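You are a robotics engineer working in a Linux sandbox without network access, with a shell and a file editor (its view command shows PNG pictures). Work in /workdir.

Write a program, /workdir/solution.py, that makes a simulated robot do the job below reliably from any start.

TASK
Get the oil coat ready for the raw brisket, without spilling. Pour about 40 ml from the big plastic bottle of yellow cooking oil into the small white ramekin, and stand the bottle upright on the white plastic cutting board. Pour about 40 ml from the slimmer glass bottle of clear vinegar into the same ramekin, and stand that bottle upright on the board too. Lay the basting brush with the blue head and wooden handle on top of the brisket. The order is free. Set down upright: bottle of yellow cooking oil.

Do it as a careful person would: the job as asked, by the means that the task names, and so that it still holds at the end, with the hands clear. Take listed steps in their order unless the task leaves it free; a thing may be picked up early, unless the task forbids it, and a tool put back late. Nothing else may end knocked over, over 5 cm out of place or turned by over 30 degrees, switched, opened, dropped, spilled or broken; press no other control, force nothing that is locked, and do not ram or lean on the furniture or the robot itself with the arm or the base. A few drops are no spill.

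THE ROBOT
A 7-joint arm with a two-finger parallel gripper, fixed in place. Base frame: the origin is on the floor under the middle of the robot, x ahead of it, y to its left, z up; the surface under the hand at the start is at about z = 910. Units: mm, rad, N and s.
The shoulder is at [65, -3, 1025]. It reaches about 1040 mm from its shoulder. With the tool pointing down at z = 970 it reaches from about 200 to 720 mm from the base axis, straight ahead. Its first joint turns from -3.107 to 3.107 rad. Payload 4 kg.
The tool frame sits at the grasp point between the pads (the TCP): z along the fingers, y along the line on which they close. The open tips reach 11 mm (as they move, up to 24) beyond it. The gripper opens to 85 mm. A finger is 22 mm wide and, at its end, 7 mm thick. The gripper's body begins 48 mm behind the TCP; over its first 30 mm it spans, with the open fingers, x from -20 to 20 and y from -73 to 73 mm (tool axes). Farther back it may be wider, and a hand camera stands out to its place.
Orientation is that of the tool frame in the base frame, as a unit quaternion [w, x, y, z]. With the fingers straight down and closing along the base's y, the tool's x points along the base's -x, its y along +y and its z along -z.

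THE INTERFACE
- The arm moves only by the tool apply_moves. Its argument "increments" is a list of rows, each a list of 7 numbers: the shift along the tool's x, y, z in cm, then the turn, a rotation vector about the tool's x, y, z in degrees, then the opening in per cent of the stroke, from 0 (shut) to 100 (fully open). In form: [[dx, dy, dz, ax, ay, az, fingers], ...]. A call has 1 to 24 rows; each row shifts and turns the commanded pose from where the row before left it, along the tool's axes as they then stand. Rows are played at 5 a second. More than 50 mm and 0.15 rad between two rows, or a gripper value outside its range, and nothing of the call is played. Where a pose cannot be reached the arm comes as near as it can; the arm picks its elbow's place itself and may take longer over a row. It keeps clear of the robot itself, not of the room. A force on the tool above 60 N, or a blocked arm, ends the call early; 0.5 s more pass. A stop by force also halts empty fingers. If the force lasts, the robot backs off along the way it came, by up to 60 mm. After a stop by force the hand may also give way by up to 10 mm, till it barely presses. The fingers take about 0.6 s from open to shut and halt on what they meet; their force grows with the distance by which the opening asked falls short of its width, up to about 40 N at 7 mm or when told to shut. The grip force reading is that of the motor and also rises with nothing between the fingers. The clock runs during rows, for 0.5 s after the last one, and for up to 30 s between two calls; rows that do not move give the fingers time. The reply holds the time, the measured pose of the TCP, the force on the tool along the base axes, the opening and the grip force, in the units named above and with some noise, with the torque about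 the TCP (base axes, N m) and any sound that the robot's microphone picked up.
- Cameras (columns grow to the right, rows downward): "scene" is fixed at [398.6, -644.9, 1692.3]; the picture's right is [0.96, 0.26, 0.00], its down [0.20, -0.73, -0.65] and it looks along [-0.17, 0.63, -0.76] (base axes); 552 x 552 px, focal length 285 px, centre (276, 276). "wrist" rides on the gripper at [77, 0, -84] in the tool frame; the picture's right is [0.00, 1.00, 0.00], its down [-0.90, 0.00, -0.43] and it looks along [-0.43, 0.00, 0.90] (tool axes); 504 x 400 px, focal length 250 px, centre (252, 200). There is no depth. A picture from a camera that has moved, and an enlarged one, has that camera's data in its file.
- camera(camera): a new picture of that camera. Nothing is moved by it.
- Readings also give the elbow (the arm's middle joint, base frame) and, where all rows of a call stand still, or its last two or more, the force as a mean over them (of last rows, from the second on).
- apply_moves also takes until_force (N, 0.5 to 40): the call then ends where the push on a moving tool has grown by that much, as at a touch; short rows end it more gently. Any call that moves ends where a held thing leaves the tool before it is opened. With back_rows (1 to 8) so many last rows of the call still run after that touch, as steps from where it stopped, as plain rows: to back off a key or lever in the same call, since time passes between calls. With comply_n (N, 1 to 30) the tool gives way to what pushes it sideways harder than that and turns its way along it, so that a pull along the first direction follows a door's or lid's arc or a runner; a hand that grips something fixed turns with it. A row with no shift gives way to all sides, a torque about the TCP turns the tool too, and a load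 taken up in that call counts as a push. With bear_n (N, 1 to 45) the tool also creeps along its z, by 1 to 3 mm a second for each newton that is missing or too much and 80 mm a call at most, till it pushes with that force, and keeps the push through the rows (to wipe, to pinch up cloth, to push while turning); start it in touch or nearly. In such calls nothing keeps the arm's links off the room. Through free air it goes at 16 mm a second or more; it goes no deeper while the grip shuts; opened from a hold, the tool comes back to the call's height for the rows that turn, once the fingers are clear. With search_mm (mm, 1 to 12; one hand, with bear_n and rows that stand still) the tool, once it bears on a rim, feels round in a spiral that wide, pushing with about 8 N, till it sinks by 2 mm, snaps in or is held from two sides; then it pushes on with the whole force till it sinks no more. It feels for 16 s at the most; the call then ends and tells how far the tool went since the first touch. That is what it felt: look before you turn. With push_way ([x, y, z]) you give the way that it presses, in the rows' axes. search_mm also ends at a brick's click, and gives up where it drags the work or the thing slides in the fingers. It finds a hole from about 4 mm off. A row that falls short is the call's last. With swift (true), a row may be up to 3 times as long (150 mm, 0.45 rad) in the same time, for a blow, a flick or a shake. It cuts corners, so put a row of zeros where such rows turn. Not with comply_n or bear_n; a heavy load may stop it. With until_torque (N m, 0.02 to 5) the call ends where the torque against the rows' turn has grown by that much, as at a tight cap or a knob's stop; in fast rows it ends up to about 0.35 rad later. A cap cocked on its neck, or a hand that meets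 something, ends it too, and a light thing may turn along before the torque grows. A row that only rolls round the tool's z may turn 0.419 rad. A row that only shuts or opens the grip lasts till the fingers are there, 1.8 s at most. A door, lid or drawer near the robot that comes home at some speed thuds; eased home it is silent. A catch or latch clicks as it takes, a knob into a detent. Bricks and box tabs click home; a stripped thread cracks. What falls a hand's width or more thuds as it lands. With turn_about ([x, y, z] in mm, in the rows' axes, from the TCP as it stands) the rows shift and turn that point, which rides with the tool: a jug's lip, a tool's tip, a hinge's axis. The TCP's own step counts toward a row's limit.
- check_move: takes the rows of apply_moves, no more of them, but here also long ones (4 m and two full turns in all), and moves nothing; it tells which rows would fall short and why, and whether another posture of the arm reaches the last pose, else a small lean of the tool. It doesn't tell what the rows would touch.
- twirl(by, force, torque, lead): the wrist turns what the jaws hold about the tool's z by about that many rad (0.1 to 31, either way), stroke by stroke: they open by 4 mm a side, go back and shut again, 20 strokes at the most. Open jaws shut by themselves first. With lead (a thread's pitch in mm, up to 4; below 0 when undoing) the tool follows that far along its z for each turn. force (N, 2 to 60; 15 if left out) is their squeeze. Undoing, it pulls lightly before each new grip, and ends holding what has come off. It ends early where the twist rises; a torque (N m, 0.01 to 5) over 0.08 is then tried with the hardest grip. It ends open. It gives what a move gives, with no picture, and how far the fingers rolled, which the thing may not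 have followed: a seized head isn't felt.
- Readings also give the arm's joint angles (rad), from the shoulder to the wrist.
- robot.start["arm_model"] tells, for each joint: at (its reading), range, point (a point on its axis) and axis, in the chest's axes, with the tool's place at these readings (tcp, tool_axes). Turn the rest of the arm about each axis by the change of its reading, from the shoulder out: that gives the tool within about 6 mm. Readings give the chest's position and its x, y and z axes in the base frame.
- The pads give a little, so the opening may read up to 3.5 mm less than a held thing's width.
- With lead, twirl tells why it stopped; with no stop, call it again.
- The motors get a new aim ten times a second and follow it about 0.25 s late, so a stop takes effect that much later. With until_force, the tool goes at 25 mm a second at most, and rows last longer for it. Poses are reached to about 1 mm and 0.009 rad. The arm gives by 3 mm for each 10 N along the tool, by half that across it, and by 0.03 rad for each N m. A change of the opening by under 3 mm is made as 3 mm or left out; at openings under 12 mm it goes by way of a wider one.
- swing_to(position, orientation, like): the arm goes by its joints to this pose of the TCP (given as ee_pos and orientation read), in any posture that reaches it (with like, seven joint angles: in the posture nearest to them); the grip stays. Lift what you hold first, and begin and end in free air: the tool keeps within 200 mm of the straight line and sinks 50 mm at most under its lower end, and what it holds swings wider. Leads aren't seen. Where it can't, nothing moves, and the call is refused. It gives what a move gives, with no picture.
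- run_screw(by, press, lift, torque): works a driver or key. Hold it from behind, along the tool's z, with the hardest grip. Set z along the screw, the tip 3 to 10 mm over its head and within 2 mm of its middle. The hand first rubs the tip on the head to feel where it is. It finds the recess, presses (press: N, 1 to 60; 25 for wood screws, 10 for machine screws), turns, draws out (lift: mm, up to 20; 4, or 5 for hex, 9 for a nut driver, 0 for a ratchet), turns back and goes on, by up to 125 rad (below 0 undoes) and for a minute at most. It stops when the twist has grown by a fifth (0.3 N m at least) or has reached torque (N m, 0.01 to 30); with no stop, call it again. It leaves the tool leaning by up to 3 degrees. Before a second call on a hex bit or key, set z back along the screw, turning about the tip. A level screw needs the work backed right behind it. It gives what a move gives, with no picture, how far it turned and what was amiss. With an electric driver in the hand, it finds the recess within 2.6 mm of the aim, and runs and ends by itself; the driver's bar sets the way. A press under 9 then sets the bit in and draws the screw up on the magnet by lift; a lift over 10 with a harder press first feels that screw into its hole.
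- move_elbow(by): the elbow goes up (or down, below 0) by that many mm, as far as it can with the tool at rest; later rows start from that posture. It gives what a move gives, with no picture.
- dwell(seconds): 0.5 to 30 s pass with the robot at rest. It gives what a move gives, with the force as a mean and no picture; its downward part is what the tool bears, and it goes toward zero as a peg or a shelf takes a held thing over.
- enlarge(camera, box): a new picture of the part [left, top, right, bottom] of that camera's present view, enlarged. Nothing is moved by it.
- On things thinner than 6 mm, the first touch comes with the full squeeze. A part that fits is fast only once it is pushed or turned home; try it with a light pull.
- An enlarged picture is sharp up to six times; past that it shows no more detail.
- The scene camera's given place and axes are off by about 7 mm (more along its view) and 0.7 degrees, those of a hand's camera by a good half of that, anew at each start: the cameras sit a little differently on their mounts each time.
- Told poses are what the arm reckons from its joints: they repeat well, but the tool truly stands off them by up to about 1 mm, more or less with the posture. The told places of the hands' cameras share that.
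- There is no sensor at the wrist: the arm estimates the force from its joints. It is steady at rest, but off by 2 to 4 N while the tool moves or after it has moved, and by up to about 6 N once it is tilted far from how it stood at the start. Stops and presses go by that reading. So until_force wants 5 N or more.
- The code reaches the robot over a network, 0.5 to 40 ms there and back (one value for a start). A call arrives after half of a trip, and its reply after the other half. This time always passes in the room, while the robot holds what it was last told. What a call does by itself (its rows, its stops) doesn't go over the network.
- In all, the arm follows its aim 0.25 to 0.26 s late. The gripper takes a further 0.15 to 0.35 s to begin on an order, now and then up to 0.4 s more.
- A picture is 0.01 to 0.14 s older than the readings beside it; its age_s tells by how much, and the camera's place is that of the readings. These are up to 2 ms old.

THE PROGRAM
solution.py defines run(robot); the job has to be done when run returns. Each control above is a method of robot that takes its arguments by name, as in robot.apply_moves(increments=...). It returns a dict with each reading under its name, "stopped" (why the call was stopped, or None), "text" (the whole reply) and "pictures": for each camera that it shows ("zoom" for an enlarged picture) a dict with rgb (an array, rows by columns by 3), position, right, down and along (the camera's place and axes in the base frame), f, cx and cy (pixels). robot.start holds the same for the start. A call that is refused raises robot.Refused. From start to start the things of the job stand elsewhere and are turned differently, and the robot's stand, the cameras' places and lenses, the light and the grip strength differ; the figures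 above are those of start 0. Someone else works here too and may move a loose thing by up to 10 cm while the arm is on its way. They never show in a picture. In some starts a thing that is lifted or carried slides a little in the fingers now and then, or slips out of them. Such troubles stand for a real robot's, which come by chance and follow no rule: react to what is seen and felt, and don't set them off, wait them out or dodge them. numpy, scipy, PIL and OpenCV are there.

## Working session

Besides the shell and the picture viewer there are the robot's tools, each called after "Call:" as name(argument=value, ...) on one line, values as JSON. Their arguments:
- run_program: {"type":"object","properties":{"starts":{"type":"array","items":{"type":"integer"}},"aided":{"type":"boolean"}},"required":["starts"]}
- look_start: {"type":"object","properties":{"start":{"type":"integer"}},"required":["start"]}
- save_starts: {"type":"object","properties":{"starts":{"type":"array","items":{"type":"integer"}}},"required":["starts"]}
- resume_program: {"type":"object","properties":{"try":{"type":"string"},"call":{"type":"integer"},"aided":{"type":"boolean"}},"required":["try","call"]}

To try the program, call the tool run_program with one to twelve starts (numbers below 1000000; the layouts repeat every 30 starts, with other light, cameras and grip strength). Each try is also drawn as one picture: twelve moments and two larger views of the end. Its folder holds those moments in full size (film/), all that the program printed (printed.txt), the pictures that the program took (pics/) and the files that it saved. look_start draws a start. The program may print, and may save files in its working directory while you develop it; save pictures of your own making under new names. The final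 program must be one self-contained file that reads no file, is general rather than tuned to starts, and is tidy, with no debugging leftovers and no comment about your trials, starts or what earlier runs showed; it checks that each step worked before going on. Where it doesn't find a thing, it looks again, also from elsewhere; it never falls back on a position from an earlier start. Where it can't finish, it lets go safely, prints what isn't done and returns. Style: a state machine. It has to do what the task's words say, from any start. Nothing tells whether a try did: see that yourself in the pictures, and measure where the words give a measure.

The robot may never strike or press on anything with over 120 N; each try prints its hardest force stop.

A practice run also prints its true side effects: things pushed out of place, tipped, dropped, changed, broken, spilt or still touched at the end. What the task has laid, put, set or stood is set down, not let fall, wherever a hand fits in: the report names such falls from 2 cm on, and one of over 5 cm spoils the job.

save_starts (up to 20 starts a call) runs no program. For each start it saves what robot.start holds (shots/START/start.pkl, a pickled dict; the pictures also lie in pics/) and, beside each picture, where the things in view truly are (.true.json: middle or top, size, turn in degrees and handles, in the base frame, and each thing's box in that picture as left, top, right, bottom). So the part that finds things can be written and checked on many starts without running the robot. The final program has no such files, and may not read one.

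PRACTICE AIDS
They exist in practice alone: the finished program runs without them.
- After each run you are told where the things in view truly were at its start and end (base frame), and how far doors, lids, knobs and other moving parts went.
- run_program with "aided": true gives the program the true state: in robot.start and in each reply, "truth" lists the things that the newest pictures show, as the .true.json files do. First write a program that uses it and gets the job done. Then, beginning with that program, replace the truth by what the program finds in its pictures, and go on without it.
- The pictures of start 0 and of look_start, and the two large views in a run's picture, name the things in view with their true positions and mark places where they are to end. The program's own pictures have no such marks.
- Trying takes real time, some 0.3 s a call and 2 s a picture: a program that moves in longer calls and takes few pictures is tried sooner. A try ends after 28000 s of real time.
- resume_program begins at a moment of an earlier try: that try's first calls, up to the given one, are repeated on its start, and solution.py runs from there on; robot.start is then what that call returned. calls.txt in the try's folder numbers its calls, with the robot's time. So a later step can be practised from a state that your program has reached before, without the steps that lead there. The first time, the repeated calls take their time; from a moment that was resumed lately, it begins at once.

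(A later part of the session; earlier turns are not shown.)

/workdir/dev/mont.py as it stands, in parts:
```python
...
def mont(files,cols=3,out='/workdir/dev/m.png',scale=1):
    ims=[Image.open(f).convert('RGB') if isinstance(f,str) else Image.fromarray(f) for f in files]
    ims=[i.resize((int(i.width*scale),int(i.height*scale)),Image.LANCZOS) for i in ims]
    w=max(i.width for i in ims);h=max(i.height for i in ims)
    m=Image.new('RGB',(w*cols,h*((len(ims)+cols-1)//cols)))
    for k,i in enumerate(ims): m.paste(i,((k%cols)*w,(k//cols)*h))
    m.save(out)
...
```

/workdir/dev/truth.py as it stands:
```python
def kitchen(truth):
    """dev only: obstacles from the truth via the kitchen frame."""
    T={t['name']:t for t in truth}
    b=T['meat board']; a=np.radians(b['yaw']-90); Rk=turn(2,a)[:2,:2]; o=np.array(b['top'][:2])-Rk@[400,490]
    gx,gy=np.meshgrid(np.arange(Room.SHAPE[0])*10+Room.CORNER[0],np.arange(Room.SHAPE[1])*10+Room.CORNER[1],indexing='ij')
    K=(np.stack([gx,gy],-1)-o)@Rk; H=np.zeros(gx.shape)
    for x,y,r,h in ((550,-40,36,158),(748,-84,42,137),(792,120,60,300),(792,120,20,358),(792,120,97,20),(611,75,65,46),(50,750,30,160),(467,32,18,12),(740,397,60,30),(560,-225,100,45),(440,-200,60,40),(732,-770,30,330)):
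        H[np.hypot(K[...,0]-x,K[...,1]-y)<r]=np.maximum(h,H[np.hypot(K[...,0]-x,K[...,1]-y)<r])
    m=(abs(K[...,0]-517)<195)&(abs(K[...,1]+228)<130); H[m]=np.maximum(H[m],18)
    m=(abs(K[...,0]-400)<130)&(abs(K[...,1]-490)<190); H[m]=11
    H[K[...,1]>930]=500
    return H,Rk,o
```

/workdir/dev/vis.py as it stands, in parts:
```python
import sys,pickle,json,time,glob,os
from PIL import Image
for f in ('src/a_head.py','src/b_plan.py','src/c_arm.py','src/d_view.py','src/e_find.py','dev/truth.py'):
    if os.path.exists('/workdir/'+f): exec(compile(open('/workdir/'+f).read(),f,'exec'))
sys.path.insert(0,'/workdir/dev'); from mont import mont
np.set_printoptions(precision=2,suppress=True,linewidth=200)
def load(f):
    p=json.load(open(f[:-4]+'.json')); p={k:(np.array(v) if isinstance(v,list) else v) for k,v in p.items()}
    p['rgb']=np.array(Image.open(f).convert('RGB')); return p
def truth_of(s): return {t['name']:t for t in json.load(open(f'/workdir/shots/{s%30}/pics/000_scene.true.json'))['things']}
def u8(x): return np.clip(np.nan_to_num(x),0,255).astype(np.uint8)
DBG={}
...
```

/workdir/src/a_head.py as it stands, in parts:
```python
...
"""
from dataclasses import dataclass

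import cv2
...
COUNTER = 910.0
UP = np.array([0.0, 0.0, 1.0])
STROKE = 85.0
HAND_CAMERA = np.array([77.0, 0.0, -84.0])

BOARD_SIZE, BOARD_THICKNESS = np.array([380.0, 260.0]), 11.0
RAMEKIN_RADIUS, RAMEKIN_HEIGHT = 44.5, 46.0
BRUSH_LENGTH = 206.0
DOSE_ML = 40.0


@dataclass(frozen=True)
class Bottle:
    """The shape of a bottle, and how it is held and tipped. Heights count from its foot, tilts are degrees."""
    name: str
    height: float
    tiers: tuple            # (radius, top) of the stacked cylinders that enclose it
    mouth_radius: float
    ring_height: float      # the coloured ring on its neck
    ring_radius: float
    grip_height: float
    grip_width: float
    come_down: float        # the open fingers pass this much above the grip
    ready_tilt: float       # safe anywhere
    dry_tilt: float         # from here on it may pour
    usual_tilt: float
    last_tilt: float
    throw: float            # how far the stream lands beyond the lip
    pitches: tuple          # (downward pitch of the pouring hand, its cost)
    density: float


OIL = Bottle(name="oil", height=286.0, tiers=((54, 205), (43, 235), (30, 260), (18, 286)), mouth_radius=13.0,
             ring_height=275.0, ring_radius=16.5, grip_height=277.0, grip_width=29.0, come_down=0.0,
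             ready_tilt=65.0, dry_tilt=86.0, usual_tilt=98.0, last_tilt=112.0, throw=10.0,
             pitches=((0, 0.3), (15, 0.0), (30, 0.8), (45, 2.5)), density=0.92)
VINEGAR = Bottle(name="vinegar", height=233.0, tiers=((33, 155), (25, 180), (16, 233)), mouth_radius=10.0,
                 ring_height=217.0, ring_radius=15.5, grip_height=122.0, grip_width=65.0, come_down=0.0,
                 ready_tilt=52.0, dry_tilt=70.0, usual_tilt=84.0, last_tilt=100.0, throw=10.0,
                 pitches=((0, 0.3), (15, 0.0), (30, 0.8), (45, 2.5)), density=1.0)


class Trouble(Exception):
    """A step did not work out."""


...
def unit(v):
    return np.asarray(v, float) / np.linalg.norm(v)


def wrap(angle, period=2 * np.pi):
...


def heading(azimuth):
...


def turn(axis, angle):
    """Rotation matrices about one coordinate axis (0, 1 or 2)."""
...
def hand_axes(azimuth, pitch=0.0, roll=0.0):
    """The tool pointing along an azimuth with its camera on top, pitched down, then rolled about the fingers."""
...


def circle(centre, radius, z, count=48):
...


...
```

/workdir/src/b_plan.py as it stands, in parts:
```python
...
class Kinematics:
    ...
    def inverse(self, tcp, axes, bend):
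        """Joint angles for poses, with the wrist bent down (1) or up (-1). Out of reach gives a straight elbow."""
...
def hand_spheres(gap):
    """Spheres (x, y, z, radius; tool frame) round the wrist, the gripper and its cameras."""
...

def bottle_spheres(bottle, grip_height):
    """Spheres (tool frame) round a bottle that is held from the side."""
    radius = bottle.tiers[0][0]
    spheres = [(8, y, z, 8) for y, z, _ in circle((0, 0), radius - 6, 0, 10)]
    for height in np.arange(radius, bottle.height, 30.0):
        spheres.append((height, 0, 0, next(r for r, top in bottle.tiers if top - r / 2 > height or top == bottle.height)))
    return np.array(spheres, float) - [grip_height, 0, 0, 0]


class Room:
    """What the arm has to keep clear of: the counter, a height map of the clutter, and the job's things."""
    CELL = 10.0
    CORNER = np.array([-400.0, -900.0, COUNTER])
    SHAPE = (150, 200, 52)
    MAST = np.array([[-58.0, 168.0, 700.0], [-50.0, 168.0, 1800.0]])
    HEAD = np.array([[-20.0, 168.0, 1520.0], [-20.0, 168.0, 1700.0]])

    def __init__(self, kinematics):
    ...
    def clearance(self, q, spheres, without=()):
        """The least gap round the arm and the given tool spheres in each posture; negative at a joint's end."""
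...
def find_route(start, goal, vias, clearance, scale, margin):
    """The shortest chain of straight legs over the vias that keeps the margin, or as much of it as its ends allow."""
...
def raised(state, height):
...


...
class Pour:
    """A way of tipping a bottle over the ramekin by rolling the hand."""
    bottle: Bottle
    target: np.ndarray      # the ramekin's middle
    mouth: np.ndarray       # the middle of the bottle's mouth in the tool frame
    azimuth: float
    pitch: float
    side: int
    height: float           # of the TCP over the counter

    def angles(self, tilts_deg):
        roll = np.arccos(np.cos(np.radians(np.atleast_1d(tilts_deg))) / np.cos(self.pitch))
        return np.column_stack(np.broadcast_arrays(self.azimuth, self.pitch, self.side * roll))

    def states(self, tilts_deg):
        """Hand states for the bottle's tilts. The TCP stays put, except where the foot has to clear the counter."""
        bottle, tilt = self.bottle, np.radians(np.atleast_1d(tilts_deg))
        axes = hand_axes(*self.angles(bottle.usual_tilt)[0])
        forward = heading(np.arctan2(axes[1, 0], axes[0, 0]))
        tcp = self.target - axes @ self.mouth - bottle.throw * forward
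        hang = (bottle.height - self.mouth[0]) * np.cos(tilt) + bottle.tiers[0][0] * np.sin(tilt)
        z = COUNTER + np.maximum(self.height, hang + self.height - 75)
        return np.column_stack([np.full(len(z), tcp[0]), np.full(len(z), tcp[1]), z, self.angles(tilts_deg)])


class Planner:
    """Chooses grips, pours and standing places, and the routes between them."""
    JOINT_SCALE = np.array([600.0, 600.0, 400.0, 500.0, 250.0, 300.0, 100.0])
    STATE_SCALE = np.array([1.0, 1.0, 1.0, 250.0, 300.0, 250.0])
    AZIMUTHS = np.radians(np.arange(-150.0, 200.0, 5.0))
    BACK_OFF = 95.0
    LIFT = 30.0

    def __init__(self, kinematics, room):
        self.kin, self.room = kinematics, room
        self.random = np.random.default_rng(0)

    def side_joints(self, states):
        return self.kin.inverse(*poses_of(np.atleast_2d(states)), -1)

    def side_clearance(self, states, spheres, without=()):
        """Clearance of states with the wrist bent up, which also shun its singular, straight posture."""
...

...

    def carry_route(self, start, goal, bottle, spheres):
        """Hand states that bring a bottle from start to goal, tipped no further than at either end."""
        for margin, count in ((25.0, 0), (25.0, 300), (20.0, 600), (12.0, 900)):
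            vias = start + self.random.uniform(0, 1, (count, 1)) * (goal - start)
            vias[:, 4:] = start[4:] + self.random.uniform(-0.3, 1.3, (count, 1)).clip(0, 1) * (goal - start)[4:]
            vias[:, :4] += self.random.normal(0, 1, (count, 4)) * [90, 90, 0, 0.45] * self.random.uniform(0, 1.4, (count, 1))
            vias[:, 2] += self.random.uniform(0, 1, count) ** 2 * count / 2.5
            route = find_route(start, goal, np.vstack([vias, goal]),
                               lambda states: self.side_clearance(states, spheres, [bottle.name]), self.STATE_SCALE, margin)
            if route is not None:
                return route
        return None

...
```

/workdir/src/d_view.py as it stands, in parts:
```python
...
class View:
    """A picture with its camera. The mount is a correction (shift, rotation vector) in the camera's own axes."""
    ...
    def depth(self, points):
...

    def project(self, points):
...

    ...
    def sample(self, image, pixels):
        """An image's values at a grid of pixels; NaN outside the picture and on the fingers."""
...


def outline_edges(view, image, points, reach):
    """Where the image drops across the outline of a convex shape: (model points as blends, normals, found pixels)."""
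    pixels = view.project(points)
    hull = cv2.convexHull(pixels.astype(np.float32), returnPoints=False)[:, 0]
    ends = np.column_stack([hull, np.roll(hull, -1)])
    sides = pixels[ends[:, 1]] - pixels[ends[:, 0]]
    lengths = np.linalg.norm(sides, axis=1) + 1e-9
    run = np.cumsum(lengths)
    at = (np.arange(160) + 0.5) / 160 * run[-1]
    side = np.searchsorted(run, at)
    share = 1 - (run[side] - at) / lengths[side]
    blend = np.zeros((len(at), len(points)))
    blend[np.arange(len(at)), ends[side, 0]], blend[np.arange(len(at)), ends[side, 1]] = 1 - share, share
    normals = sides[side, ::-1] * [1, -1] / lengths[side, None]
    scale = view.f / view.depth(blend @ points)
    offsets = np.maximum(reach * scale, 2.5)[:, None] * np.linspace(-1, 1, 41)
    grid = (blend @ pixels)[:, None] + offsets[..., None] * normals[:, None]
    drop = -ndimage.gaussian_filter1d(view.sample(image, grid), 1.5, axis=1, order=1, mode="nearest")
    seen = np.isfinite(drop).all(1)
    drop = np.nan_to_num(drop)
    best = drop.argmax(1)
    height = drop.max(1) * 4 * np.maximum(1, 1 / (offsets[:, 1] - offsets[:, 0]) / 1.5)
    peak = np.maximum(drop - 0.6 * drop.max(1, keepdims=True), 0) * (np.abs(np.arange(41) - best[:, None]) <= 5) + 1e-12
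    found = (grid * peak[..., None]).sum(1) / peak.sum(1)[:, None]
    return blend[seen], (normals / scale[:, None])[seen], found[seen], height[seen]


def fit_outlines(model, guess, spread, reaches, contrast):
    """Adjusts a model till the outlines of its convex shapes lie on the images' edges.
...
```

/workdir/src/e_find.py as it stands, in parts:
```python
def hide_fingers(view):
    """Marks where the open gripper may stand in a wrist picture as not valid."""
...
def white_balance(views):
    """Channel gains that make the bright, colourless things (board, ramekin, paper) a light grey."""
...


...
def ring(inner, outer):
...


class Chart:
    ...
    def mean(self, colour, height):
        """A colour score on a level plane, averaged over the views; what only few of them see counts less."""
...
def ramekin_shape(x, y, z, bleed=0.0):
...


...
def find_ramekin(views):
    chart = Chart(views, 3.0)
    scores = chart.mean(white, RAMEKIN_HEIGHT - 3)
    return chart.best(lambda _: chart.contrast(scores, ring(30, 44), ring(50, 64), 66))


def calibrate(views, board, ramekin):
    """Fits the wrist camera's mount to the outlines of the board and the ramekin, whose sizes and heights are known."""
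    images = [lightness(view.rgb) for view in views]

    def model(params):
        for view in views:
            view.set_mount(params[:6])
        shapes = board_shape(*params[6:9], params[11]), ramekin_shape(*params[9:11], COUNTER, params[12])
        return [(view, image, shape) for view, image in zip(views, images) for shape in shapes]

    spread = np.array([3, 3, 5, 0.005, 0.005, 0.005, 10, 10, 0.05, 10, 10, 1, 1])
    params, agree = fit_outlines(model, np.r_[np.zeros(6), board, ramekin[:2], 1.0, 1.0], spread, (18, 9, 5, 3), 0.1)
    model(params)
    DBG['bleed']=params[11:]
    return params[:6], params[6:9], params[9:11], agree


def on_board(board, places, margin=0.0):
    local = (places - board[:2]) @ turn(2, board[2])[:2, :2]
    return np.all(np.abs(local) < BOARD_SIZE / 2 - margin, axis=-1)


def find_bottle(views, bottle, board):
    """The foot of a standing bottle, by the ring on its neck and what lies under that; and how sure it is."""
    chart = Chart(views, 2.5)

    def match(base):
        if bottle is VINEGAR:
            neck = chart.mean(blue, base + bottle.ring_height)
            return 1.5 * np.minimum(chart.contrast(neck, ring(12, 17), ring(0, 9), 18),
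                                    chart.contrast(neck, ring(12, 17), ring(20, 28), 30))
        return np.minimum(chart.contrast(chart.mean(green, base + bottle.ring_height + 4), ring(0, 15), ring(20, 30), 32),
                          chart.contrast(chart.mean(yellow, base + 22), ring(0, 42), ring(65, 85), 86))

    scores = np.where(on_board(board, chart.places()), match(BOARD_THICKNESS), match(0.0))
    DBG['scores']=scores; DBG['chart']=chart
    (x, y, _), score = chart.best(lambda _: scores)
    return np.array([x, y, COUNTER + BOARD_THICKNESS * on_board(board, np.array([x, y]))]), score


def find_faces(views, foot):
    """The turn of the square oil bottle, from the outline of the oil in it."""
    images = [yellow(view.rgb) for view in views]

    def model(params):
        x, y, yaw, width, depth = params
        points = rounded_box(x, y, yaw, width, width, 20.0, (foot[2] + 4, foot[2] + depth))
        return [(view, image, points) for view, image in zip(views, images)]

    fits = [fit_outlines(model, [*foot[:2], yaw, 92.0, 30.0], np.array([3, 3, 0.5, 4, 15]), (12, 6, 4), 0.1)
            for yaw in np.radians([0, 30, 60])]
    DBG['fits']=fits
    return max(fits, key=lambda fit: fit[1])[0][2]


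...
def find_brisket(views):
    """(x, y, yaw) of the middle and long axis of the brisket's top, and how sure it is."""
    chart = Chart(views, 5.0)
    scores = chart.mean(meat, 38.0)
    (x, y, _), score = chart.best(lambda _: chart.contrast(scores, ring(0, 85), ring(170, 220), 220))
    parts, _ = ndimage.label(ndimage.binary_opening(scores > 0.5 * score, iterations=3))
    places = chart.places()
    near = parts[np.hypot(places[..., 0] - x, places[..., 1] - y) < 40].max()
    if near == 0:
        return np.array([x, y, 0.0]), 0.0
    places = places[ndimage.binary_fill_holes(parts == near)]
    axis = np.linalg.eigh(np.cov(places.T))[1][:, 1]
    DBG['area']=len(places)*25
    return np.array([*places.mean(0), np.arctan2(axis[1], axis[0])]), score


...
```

View /workdir/dev/m.png

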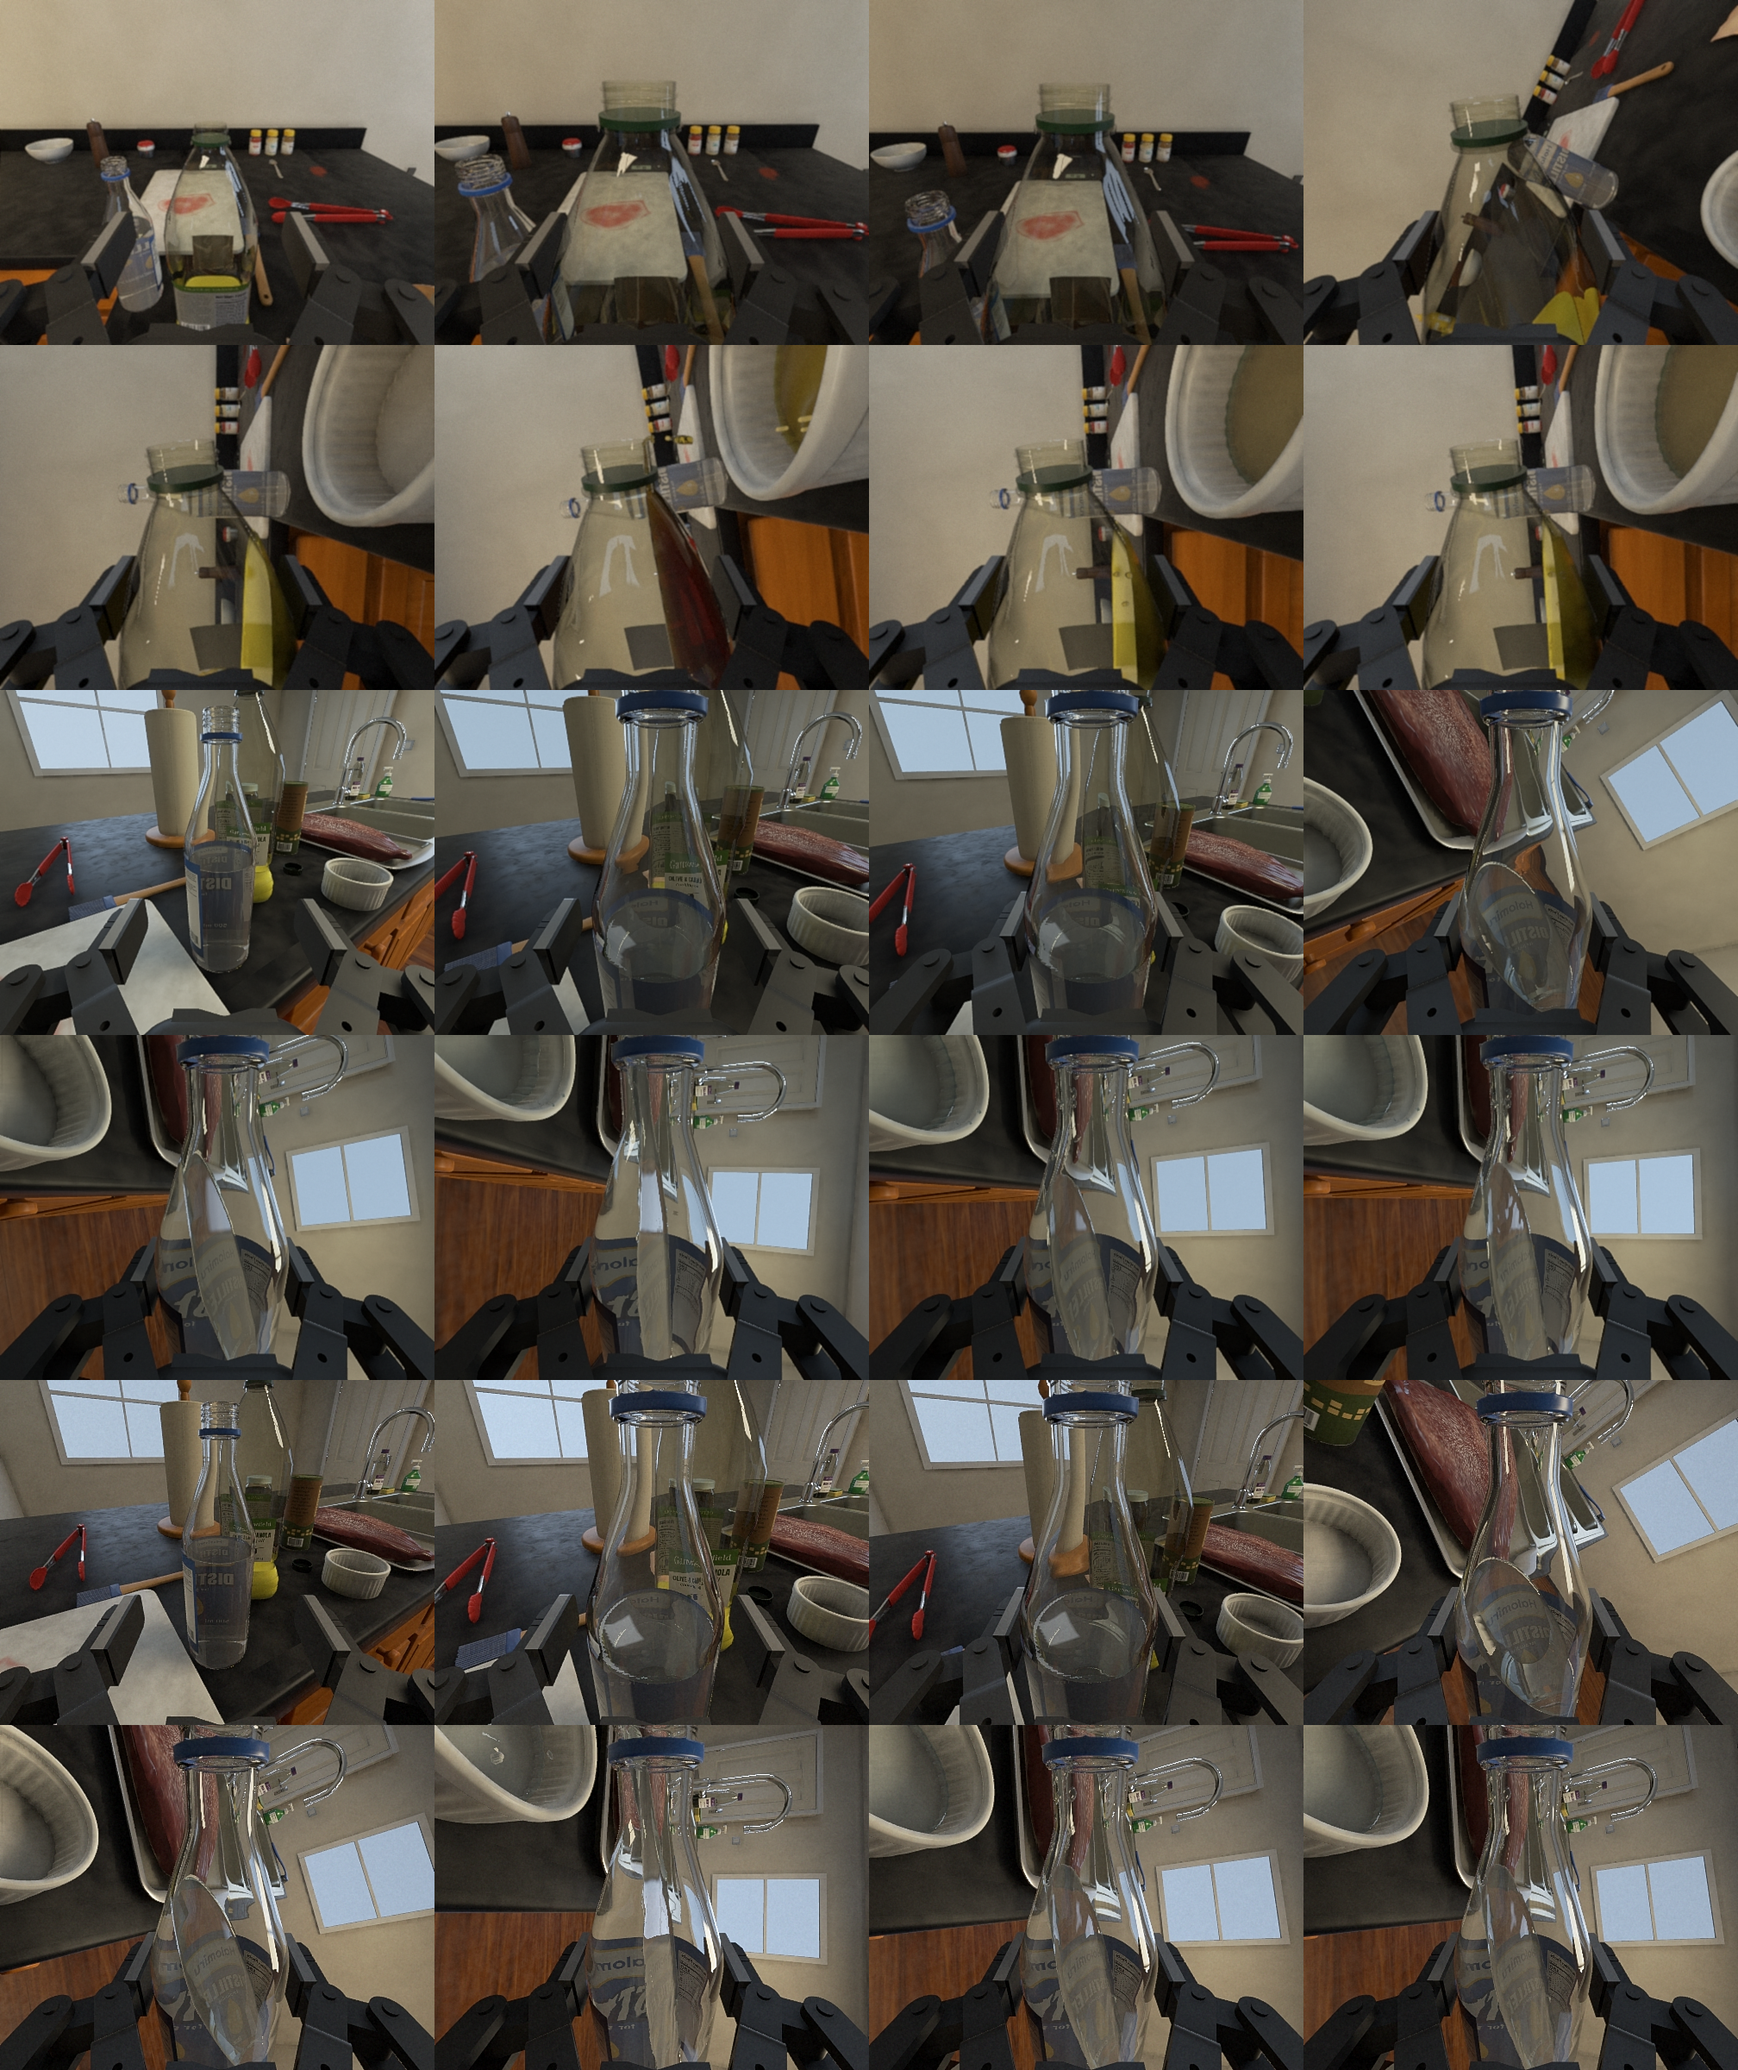

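```bash
cd /workdir; python3 - <<'E'
import re
s=open('src/a_head.py').read()
s=s.replace("from dataclasses import dataclass\n","from collections import Counter\nfrom dataclasses import dataclass\nfrom enum import Enum, auto\nfrom itertools import product\n")
s=s.replace("HAND_CAMERA = np.array([77.0, 0.0, -84.0])\n","TIP_REACH = 23.0            # of nearly shut fingers beyond the TCP\n")
s=s.replace("DOSE_ML = 40.0","RAMEKIN_FLOOR, RAMEKIN_BORE, ML_PER_MM = 7.0, 37.5, 4.3\nDOSE_ML = 40.0")
a=s.index("    mouth_radius: float"); b=s.index("class Trouble")
s=s[:a]+'''    ring_height: float      # the coloured ring on its neck
    ring_size: tuple        # its radius and width
    grip_height: float
    grip_width: float
    come_down: float        # the open fingers pass this much above the grip
    sag: float              # how far it may hang back in the fingers when tipped
    ready_tilt: float       # safe anywhere
    dry_tilt: float         # from here on it may pour
    usual_tilt: float
    last_tilt: float
    tilt_steps: tuple       # till it runs, and while it runs
    pitches: tuple          # (downward pitch of the pouring hand, its cost)


OIL = Bottle(name="oil", height=286.0, tiers=((54, 205), (43, 235), (30, 260), (18, 286)), ring_height=275.0,
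             ring_size=(16.5, 4.5), grip_height=210.0, grip_width=82.0, come_down=36.0, sag=6.0,
             ready_tilt=65.0, dry_tilt=86.0, usual_tilt=98.0, last_tilt=116.0, tilt_steps=(1.2, 0.6),
             pitches=((0, 0.0), (15, 1.5), (30, 4.0)))
VINEGAR = Bottle(name="vinegar", height=233.0, tiers=((33, 155), (25, 180), (16, 233)), ring_height=217.0,
                 ring_size=(15.5, 6.0), grip_height=126.0, grip_width=65.0, come_down=0.0, sag=1.0,
                 ready_tilt=52.0, dry_tilt=70.0, usual_tilt=84.0, last_tilt=102.0, tilt_steps=(0.7, 0.35),
                 pitches=((0, 0.0), (15, 0.2), (30, 1.0), (45, 2.5)))


'''+s[b:]
open('src/a_head.py','w').write(s)

s=open('src/b_plan.py').read()
a=s.index("def bottle_spheres"); b=s.index("class Room")
s=s[:a]+'''@dataclass
class Hold:
    """A bottle held from the side: the point of its axis between the pads, and its ring, in the tool frame."""
    bottle: Bottle
    pivot: np.ndarray
    ring: np.ndarray

    @classmethod
    def planned(cls, bottle):
        return cls(bottle, np.zeros(3), np.array([bottle.ring_height - bottle.grip_height, 0.0, 0.0]))

    def axis(self):
        return unit(self.ring - self.pivot)

    def point(self, height):
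        return self.ring + (height - self.bottle.ring_height) * self.axis()

    def spheres(self):
        """Spheres round the hand and the bottle, wherever it may sag."""
        bottle, radius = self.bottle, self.bottle.tiers[0][0]
        spheres = [(8, y, z, 8) for y, z, _ in circle((0, 0), radius - 8, 0, 10)]
        for height in np.arange(radius, bottle.height, 30.0):
            spheres.append((height, 0, 0, next(r for r, top in bottle.tiers if top - r / 2 > height or top == bottle.height)))
        spheres = np.array(spheres, float)
        spheres[:, :3] += [self.point(0)[0], *self.pivot[1:]]
        sag = np.outer(np.minimum(spheres[:, 0], 0), [0, np.radians(bottle.sag), 0, 0])
        return np.vstack([hand_spheres(bottle.grip_width), spheres + sag, spheres - sag])


'''+s[b:]
s=s.replace('''    bottle: Bottle
    target: np.ndarray      # the ramekin's middle
    mouth: np.ndarray       # the middle of the bottle's mouth in the tool frame
''','''    THROW = 10.0            # how far the stream lands beyond the lip
    hold: Hold
    target: np.ndarray      # the ramekin's middle
''')
a=s.index("        bottle, tilt = self.bottle, np.radians"); b=s.index("class Planner")
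s=s[:a]+'''        hold, bottle = self.hold, self.hold.bottle
        axes = hand_axes(*self.angles(bottle.usual_tilt)[0])
        forward = heading(np.arctan2(axes[1, 0], axes[0, 0]))
        tcp = self.target - axes @ hold.point(bottle.height) - self.THROW * forward
        tilt = np.radians(np.atleast_1d(tilts_deg) - bottle.sag)
        hang = -hold.point(0)[0] * np.cos(tilt) + bottle.tiers[0][0] * np.sin(tilt)
        z = COUNTER + np.maximum(self.height, hang + self.height - 75)
        return np.column_stack([np.full(len(z), tcp[0]), np.full(len(z), tcp[1]), z, self.angles(tilts_deg)])

    def entry(self):
        """The state from which the hand sees the ramekin before it comes down to it."""
        return raised(self.states(self.hold.bottle.ready_tilt)[0], 25.0)


'''+s[b:]
a=s.index("    def carry_route")
s=s[:a]+'''    def carry_route(self, start, goal, hold):
        """Hand states that bring a bottle from start to goal, tipped no further than at either end."""
        spheres = hold.spheres()
        for margin, count in ((25.0, 0), (25.0, 300), (20.0, 600), (12.0, 900)):
            vias = start + self.random.uniform(0, 1, (count, 1)) * (goal - start)
            vias[:, 4:] = start[4:] + self.random.uniform(-0.3, 1.3, (count, 1)).clip(0, 1) * (goal - start)[4:]
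            vias[:, :4] += self.random.normal(0, 1, (count, 4)) * [90, 90, 0, 0.45] * self.random.uniform(0, 1.4, (count, 1))
            vias[:, 2] += self.random.uniform(0, 1, count) ** 2 * count / 2.5
            route = find_route(start, goal, np.vstack([vias, goal]),
                               lambda states: self.side_clearance(states, spheres, [hold.bottle.name]),
                               self.STATE_SCALE, margin)
            if route is not None:
                return route
        return None

    def approach(self, bottle, foot, azimuth):
        """Level-hand states: a look from above, the stand-off, halfway, round the bottle, and down to the grip."""
        grip = np.array([foot[0], foot[1], foot[2] + bottle.grip_height, azimuth, 0.0, 0.0])
        over = raised(grip, bottle.come_down)
        back = self.BACK_OFF * np.array([*heading(azimuth), 0, 0, 0])
        look = raised(grip - back, bottle.height + 40 - bottle.grip_height)
        return np.array([look, over - back, over - back / 2, over, grip])

    def grip_clearance(self, bottle, foot):
        """For each azimuth, the room for the open hand to come to a standing bottle and lift it."""
        states = np.array([self.approach(bottle, foot, azimuth) for azimuth in self.AZIMUTHS])
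        states = np.concatenate([states, (states[:, :1] + states[:, 1:2]) / 2, raised(states[:, -1:], 2 * self.LIFT)], 1)
        return self.side_clearance(states, hand_spheres(STROKE), [bottle.name]).min(1)

    def pour_clearance(self, pours):
        hold, bottle = pours[0].hold, pours[0].hold.bottle
        tilts = np.linspace(bottle.ready_tilt, bottle.usual_tilt + 10, 6)
        states = np.array([np.vstack([pour.entry(), pour.states(tilts)]) for pour in pours])
        return self.side_clearance(states, hold.spheres(), [bottle.name]).min(1)

    def pours(self, hold, target):
        """(cost, pour) for the ways of pouring that have room."""
        found = []
        for pitch_deg, pitch_cost in hold.bottle.pitches:
            pours = [Pour(hold, target, azimuth, np.radians(pitch_deg), side, height)
                     for azimuth, side, height in product(self.AZIMUTHS, (-1, 1), (100.0, 112.0, 124.0))]
            found += [(30 / (gap - 2) + (pour.height - 100) / 20 + pitch_cost, pour)
                      for pour, gap in zip(pours, self.pour_clearance(pours)) if gap > 6]
        return found

    @staticmethod
    def travel(joints, other):
        """A cost for going from some postures to others."""
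        return 0.6 * np.abs(joints - other)[..., [0, 4]].sum(-1)

    def pour_route(self, start, pours):
        """The best of the pours that can be reached from a hand state, and the route to it."""
        entries = np.array([pour.entry() for _, pour in pours]).reshape(-1, 6)
        costs = np.array([cost for cost, _ in pours]) + self.travel(self.side_joints(entries), self.side_joints(start))
        for _ in range(4):
            if not np.any(costs < np.inf):
                break
            index = costs.argmin()
            pour = pours[index][1]
            route = self.carry_route(start, entries[index], pour.hold)
            if route is not None:
                return pour, route
            costs[np.linalg.norm(entries[:, 3:] - entries[index, 3:], axis=1) < 0.25] = np.inf
        return None, None

    def grip(self, bottle, foot, faces, target):
        """The azimuth to take a bottle from: with room round the hand, square to flat faces, and near a good pour."""
        gaps = self.grip_clearance(bottle, foot)
        lifted = np.array([raised(self.approach(bottle, foot, azimuth)[-1], self.LIFT) for azimuth in self.AZIMUTHS])
        costs = np.where(gaps > 10, 40 / np.maximum(gaps, 1), np.inf)
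        if faces is not None:
            askew = np.abs(wrap(self.AZIMUTHS - faces, np.pi / 2))
            costs += np.where(askew < 0.24, (askew / 0.12) ** 2, np.inf)
        if target is None:
            return self.AZIMUTHS[costs.argmin()] if costs.min() < np.inf else None
        pours = self.pours(Hold.planned(bottle), target)
        if pours:
            entries = self.side_joints(np.array([pour.entry() for _, pour in pours]))
            costs += (self.travel(self.side_joints(lifted)[:, None], entries) + [cost for cost, _ in pours]).min(1)
            for index in np.argsort(costs)[:6]:
                if costs[index] < np.inf and self.pour_route(lifted[index], pours)[0] is not None:
                    return self.AZIMUTHS[index]
        return None

    def stand_route(self, start, hold, spots):
        """The best of the (cost, foot) spots at which the hand can let go and back off, and the route to over it."""
        options, bottle = [], hold.bottle
        for cost, foot in spots:
            gaps = self.grip_clearance(bottle, foot)
            goals = np.array([[*foot[:2], foot[2] - hold.point(0)[0] + self.LIFT, azimuth, 0, 0] for azimuth in self.AZIMUTHS])
            costs = cost + 60 / np.maximum(gaps, 1) + self.travel(self.side_joints(goals), self.side_joints(start))
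            fits = (gaps > 10) & (self.side_clearance(goals, hold.spheres(), [bottle.name]) > 10)
            options += [(costs[index], foot, goals[index]) for index in np.flatnonzero(fits)]
        for _, foot, goal in sorted(options, key=lambda option: option[0])[:60:6]:
            route = self.carry_route(start, goal, hold)
            if route is not None:
                return foot, route
        return None, None

    def top_joints(self, tcp, axes):
        """Postures, with the wrist bent down, on the way from hovering over a pose to the pose itself."""
        tcps = tcp - np.linspace(self.HOVER, 0, 5)[:, None] * axes[:, 2]
        return self.kin.inverse(tcps, np.array([axes] * 5), 1)

    def top_cost(self, tcp, axes):
        """A cost for coming down to a pose with the finger tips near a surface."""
        spheres = hand_spheres(STROKE / 2)
        joints = self.top_joints(tcp, axes)
        gap = self.room.clearance(joints, spheres[spheres[:, 2] < -50]).min()
        return 40 / gap if gap > 8 and np.ptp(joints, axis=0).max() < 1 else np.inf

    def brush_grip(self, brush, support, board):
        """The TCP and tool axes that take the brush by its handle, leaning no more than the reach demands."""
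        options = []
        for along, flip, pitch_deg, lean_deg in product((-20, -5, -40, -60), (0, np.pi), (90, 75, 105, 60, 120, 48),
                                                        (0, -8, 8, -15, 15)):
            pitch, lean = np.radians([pitch_deg, lean_deg])
            axes = turn(2, brush[2] + flip) @ turn(0, lean) @ hand_axes(0.0, pitch)
            tips = np.array([*brush[:2], support]) + along * heading(brush[2])
            dip = 11 * abs(axes[2, 0]) + 16 * abs(axes[2, 1])
            tcp = tips + dip * UP - TIP_REACH * axes[:, 2]
            corners = tips + np.array(list(product((-16, 16), (-28, 28), (0,)))) @ turn(2, brush[2]).T
            astride = np.any(on_board(board, corners[:, :2]) != on_board(board, tips[:2]))
            cost = abs(along + 20) / 40 + ((pitch_deg - 90) / 25) ** 2 + abs(lean_deg) / 5 + 5 * astride
            options.append((cost + self.top_cost(tcp, axes), tcp, axes))
        cost, tcp, axes = min(options, key=lambda option: option[0])
        return (tcp, axes) if cost < np.inf else None

    def brush_lay(self, grip, brush, support, brisket, top, joints):
        """The TCP and tool axes that put the brush in the same grip on the middle of the brisket, best along it."""
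        options = []
        for flip, askew in product((0, np.pi), np.radians([0, -15, 15, -30, 30, -50, 50, 90])):
            spin = turn(2, brisket[2] + flip + askew - brush[2])
            tcp, axes = [*brisket[:2], top] + spin @ (grip[0] - [*brush[:2], support]), spin @ grip[1]
            winding = 0.2 * np.abs(self.top_joints(tcp, axes)[0] - joints).max()
            options.append((3 * askew ** 2 + winding + self.top_cost(tcp, axes), tcp, axes))
        cost, tcp, axes = min(options, key=lambda option: option[0])
        return (tcp, axes) if cost < np.inf else None
'''
s=s.replace("    LIFT = 30.0\n","    LIFT = 30.0\n    HOVER = 130.0\n")
open('src/b_plan.py','w').write(s)

s=open('src/e_find.py').read()
a=s.index("def on_board"); b=s.index("def find_bottle")
ob=s[a:b]; s=s[:a]+s[b:]
h=open('src/a_head.py').read().rstrip('\n')+"\n\n\n"+ob.rstrip('\n')+"\n"; open('src/a_head.py','w').write(h)
s=s.replace("    DBG['bleed']=params[11:]\n","").replace("    DBG['scores']=scores; DBG['chart']=chart\n","").replace("    DBG['fits']=fits\n","").replace("    DBG['area']=len(places)*25\n","")
s=s.replace("ring(30, 44), ring(50, 64)","ring(35, 44), ring(50, 64)")
s+='''

def surface_height(views, place):
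    """The height of a patterned surface about a place: that at which the views' pictures of it are most alike."""
    patch = np.array([*place[:2], 0.0]) + np.stack(np.meshgrid(*[np.arange(-24.0, 25, 3)] * 2, 0), -1)[:, :, 0]
    images = [cv2.GaussianBlur(view.rgb.mean(2), (0, 0), 0.8) for view in views]
    heights, alike = COUNTER + np.arange(10.0, 90.0), []
    seeing = [(view, image) for view, image in zip(views, images) if all(
        np.isfinite(view.sample(image, view.project(patch + z * UP))).all() for z in heights[[0, -1]])]
    if len(seeing) < 2:
        return None
    for z in heights:
        looks = [view.sample(image, view.project(patch + z * UP)) for view, image in seeing]
        alike.append(np.corrcoef([(look - cv2.GaussianBlur(look, (0, 0), 3)).ravel() for look in looks]).mean())
    return heights[np.argmax(alike)]


# ---------------------------------------------------------------- close looks

def fit_ring(view, bottle, centre, axes, spread, reach):
    """The middle of a bottle's ring near a guess, and how well it shows. The spread is along the axes, x up the bottle."""
    radius, width = bottle.ring_size
    outline = np.vstack([circle((0, 0), radius, side * width / 2, 36)[:, ::-1] for side in (-1, 1)])
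    image = cv2.GaussianBlur((green if bottle is OIL else blue)(view.rgb), (0, 0), 0.7)
    offset, agree = fit_outlines(lambda offset: [(view, image, centre + (outline + offset) @ axes.T)],
                                 np.zeros(3), np.array(spread, float), (reach, reach / 2, 2.5, 2.0), 0.12)
    return centre + axes @ offset, agree


def fit_ramekin(view, guess, reaches):
    """The middle of the ramekin's foot near a guess, and how well its outline shows."""
    image = np.log(view.rgb.min(2) + 10)
    return fit_outlines(lambda foot: [(view, image, ramekin_shape(*foot))], guess, np.array([8.0, 8.0, 2.0]), reaches, 0.15)


def wall_profile(view, foot):
    """For heights on the ramekin's inner wall, how much lighter it gets upward, all along what is seen of it."""
    heights = np.arange(1.0, 38.0, 0.25)
    wall = foot + RAMEKIN_BORE * heading(np.radians(np.arange(0.0, 360.0, 1.5))) + heights[:, None, None] * UP
    sight = view.position - wall
    at_rim = wall + sight * ((foot[2] + RAMEKIN_HEIGHT - wall[..., 2]) / sight[..., 2])[..., None]
    tone = view.sample(np.log(view.rgb[..., 2] + 5), view.project(wall))
    tone[(np.linalg.norm((at_rim - foot)[..., :2], axis=-1) > RAMEKIN_BORE - 1) | (view.depth(wall) < 15)] = np.nan
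    rise = np.ma.masked_invalid(tone[8:] - tone[:-8])
    profile = np.where(rise.count(1) >= 12, np.ma.median(rise, axis=1).filled(0), 0)
    return heights[4:-4], ndimage.gaussian_filter1d(profile, 1.5)


def read_volume(view, foot):
    """The ml in the ramekin, by the height at which the liquid, or else the floor, meets the lighter wall."""
    heights, profile = wall_profile(view, foot)
    weights = np.maximum(profile - 0.6 * profile.max(), 0) * (np.abs(heights - heights[profile.argmax()]) < 2)
    if profile.max() < 0.03:
        return None
    return ML_PER_MM * (np.average(heights, weights=weights) - RAMEKIN_FLOOR)
'''
open('src/e_find.py','w').write(s)
E
cat > dev/t10.py <<'E'
exec(open('dev/vis.py').read())
ims=[]
for run,s,b,gh in (('014_start9',9,OIL,209),('014_start25',25,None,0),('009_start0',0,None,0),('014_start3',3,VINEGAR,122),('013_start18',18,VINEGAR,125)):
    fs=sorted(glob.glob(f'runs/{run}/pics/*wrist.png')); ram=np.r_[truth_of(s)['rub bowl']['centre'][:2],910]; foot=ram; out=[]
    bal=white_balance([hide_fingers(View(load(fs[0])))]); print(run,bal)
    for k,f in enumerate(fs[2:]):
        v=View(load(f),balance=bal)
        CA=np.array([[0,1,0],[-0.9,0,-0.43],[-0.43,0,0.9]]); CA=CA/np.linalg.norm(CA,axis=1)[:,None]
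        R=v.axes.T@CA; tcp=v.position-R@[77,0,-84]; o=[f[-13:-10]]
        if b and v.f<260:
            c,a=fit_ring(v,b,tcp+R@[b.ring_height-gh,0,0],R,(6,6,6),12); o+=[R.T@(c-tcp),round(a,2)]
        if np.linalg.norm(v.position-ram)<190 and abs(R[2,0])<0.7:
            foot,a=fit_ramekin(v,foot,(12,6,3,2)); h,p=wall_profile(v,foot); o+=[foot-ram,round(a,2),read_volume(v,foot),p.max().round(2)]
        print(*o)
E
python3 dev/t10.py
```

```text
014_start9 [1.03 1.08 1.16]
009 [56.79 -3.94 15.56] 0.8
011 [55.86 -4.33 15.36] 0.81
013 [55.34 -4.29 17.94] 0.78
016 [51.29 -5.07 11.89] 0.51
018 [49.72 -7.1  18.99] 0.48 [-2.57  5.34  6.11] 1.0 122.12927684539935 0.12
019 [48.17 -8.59 24.54] 0.46 [-2.46  4.18  6.44] 1.0 122.6833161239337 0.12
062 [54.36 -3.14  5.52] 0.22 [-1.4   3.36  7.27] 1.0 9.986460164883503 0.47
065 [47.73 -7.65 25.27] 0.41 [-1.37  2.92  7.39] 1.0 13.802982274456348 0.65
068 [ 50.94 -18.31  16.02] 0.42 [-1.38  2.85  7.41] 1.0 17.6587188622608 0.72
072 [ 58.85 -15.03  -7.33] 0.35 [-1.36  2.86  7.41] 1.0 18.736892339637546 0.73
076 [ 52.37 -14.74  12.65] 0.39 [-1.19  2.26  7.51] 0.97 26.1601216324822 0.66
079 [ 59.19 -14.98  -8.33] 0.36 [-1.19  2.35  7.53] 1.0 29.529023534438924 0.71
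083 [ 59.32 -14.85  -8.79] 0.36 [-1.19  2.44  7.52] 1.0 34.99055246606551 0.64
085 [ 58.62 -14.77  -6.45] 0.37 [-1.19  2.36  7.51] 1.0 35.21623332719396 0.67
089 [47.45 -9.33 27.25] 0.43 [-2.02  3.79  7.07] 1.0 38.10559050955574 0.41
095 [48.12 -8.46 25.11] 0.43 [-2.01  3.47  6.93] 1.0 38.22263983918842 0.41
014_start25 [1.21 1.31 1.45]
008
010
012
015
017 [-0.47 -4.33  2.93] 0.91 123.88904683443172 0.09
018 [-0.5  -4.37  2.96] 0.9 124.09865380098232 0.1
059 [-0.59 -4.39  2.92] 1.0 22.51823762432253 0.74
062 [-0.58 -4.43  2.85] 1.0 26.88679594925988 0.72
065 [-0.58 -4.45  2.86] 0.98 30.084380006560657 0.7
068 [-0.56 -4.38  2.85] 1.0 34.538735704747204 0.76
073 [-0.58 -4.45  2.89] 1.0 42.856229559519214 0.75
076 [-0.56 -4.42  2.87] 1.0 45.581983251697245 0.8
079 [-0.57 -4.42  2.87] 1.0 46.363530935711246 0.76
081 [-0.56 -4.41  2.87] 1.0 46.60273747947461 0.78
086 [-0.39 -4.38  3.28] 1.0 50.78294714192738 0.47
092 [-0.47 -4.39  3.06] 1.0 50.896974833642595 0.47
009_start0 [1.16 1.12 1.14]
106 [-3.49 -4.64 -0.66] 1.0 15.016959330644328 0.32
108 [-3.48 -4.62 -0.64] 1.0 19.486670700512562 0.59
111 [-3.49 -4.62 -0.62] 1.0 24.93877912752249 0.61
113 [-3.41 -4.74 -0.54] 1.0 29.385905664181095 0.64
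116 [-3.43 -4.79 -0.57] 1.0 34.05556944120771 0.65
118 [-3.41 -4.73 -0.56] 1.0 34.51115136566432 0.68
121 [-3.43 -4.71 -0.55] 1.0 38.683469617786656 0.64
014_start3 [1.05 1.06 1.14]
008 [95.01  0.   -0.  ] 0.0
010 [95.   -0.01 -0.01] 0.0
012 [95.01 -0.   -0.  ] 0.0
015 [95.01 -0.01  0.  ] 0.0
017 [94.99 -0.01 -0.01] 0.0 [-2.1  -6.13  2.98] 0.94 7.458580561856683 0.17
018 [95.   -0.01 -0.  ] 0.0 [-2.62 -5.38  3.69] 1.0 8.096049206036358 0.17
064 [95.  0. -0.] 0.0 [-2.54 -3.9   4.61] 1.0 120.93529884845904 0.07
068 [95. -0. -0.] 0.0 [-2.68 -3.54  4.93] 1.0 33.696120894193136 0.07
071 [95. -0. -0.] 0.0 [-2.8  -3.35  5.06] 1.0 120.21752194183706 0.07
074 [95. -0. -0.] 0.0 [-2.98 -2.91  5.41] 0.96 124.42851746065409 0.07
079 [95.    0.01 -0.  ] 0.0 [-3.04 -3.08  5.25] 1.0 124.52279673574009 0.08
082 [94.99 -0.   -0.  ] 0.0 [-2.98 -3.24  5.12] 1.0 122.43748073515748 0.08
085 [95.  0. -0.] 0.0 [-2.98 -3.22  5.13] 1.0 123.42344747525306 0.08
087 [94.99  0.   -0.  ] 0.0 [-2.93 -3.32  5.05] 1.0 123.63581061226937 0.08
092 [95.  0.  0.] 0.0 [-2.93 -3.99  4.64] 1.0 88.17257724321087 0.15
098 [94.99 -0.01 -0.  ] 0.0 [-2.56 -4.53  4.27] 1.0 88.02038111800798 0.15
013_start18 [1.31 1.39 1.55]
007 [94.71  3.44  6.83] 0.59
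010 [94.55  2.68  7.21] 0.6
012 [94.51  2.74  6.61] 0.61
015 [93.06  2.03 -3.47] 0.63
017 [93.47  1.44  0.64] 0.58
018 [93.47  1.43  0.68] 0.61
038 [93.47  1.53  1.43] 0.59 [-4.23  2.3   4.83] 0.97 10.845997947456334 0.18
043 [93.41  1.45  0.92] 0.62 [-4.72  3.62  5.9 ] 0.97 14.006107653472586 0.19
049 [93.28  1.42  0.57] 0.63 [-5.29  4.64  6.52] 1.0 15.037948138607328 0.21
054 [93.29  1.38  0.35] 0.61 [-5.9   5.75  7.32] 1.0 17.413284261736454 0.22
060 [93.66  1.88  2.72] 0.55 [-5.91  5.93  7.52] 1.0 18.23802224254727 0.23
066 [93.37  1.57  1.22] 0.56 [-6.32  6.77  7.46] 1.0 19.84437078662354 0.19
071 [93.11  1.18 -0.91] 0.65 [-6.15  6.93  7.39] 1.0 24.923745739632437 0.18
077 [93.43  1.65  1.6 ] 0.66 [-6.15  6.71  7.29] 1.0 25.56425492440306 0.13
080 [93.33  1.52  1.12] 0.71 [-6.06  6.51  7.13] 1.0 27.60394164870893 0.1
083 [93.39  1.58  1.38] 0.69 [-6.07  6.51  7.14] 1.0 38.002990544639445 0.09
087 [93.47  1.62  1.6 ] 0.72 [-6.11  6.55  7.14] 1.0 38.96896527750453 0.1
090 [93.39  1.64  1.41] 0.68 [-6.09  6.51  7.14] 1.0 29.764823840013204 0.09
093 [93.31  1.55  1.1 ] 0.67 [-6.07  6.49  7.12] 1.0 124.27104524698329 0.07
096 [93.23  1.42  0.43] 0.61 [-5.58  5.08  6.81] 1.0 48.31438695333646 0.08
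100 [93.5   1.64  1.36] 0.63 [-5.67  4.91  6.83] 1.0 47.78305121535394 0.09
102 [93.35  1.41  0.51] 0.6 [-5.72  5.01  6.92] 1.0 48.681644066248786 0.1
```

```bash
cd /workdir; python3 - <<'E'
s=open('src/d_view.py').read()
s=s.replace("    seen = np.isfinite(drop).all(1)\n","    seen = np.isfinite(drop[:, 20])\n")
open('src/d_view.py','w').write(s)
E
cat > dev/t11.py <<'E'
exec(open('dev/vis.py').read())
ims=[];ims2=[]
for run,s,b,gh,idx in (('014_start9',9,OIL,209,(2,4,5,6,10,-1)),('014_start3',3,VINEGAR,122,(2,6,12)),('013_start18',18,VINEGAR,125,(2,6,12))):
    fs=sorted(glob.glob(f'runs/{run}/pics/*wrist.png')); bal=white_balance([hide_fingers(View(load(fs[0])))])
    for i in idx:
        v=View(load(fs[i]),balance=bal)
        CA=np.array([[0,1,0],[-0.9,0,-0.43],[-0.43,0,0.9]]); CA=CA/np.linalg.norm(CA,axis=1)[:,None]
        R=v.axes.T@CA; tcp=v.position-R@[77,0,-84]
        c,a=fit_ring(v,b,tcp+R@[b.ring_height-gh,0,0],R,(6,6,6),12); print(R.T@(c-tcp),a)
        radius,width=b.ring_size; P=v.project(c+np.vstack([circle((0, 0), radius, side * width / 2, 36)[:, ::-1] for side in (-1, 1)])@R.T)
        y0=100 if b is OIL else 0
        for L,im in ((ims,u8(v.rgb*2)),(ims2,u8(np.repeat((green if b is OIL else blue)(v.rgb)[...,None],3,2)*255))):
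            im=cv2.resize(im[y0:y0+100,170:330],None,fx=2,fy=2)
            for p in (P-[170,y0])*2: cv2.circle(im,(int(p[0]),int(p[1])),1,(255,0,0),-1)
            L.append(im)
mont(ims[:6]+ims2[:6]+ims[6:]+ims2[6:],6)
E
python3 dev/t11.py
```

```text
[56.79 -3.94 15.56] 0.8
[55.34 -4.29 17.94] 0.775
[51.29 -5.07 11.89] 0.5125
[49.72 -7.1  18.99] 0.48125
[ 50.94 -18.31  16.02] 0.425
[48.12 -8.46 25.11] 0.43125
[97.44  3.19 -0.39] 0.5428571428571428
[98.54  2.85  8.12] 0.6216216216216216
[97.84  2.06  3.76] 0.6527777777777778
[94.69  3.42  6.71] 0.5869565217391305
[93.47  1.44  0.65] 0.5777777777777777
[93.64  1.87  2.67] 0.532608695652174
```

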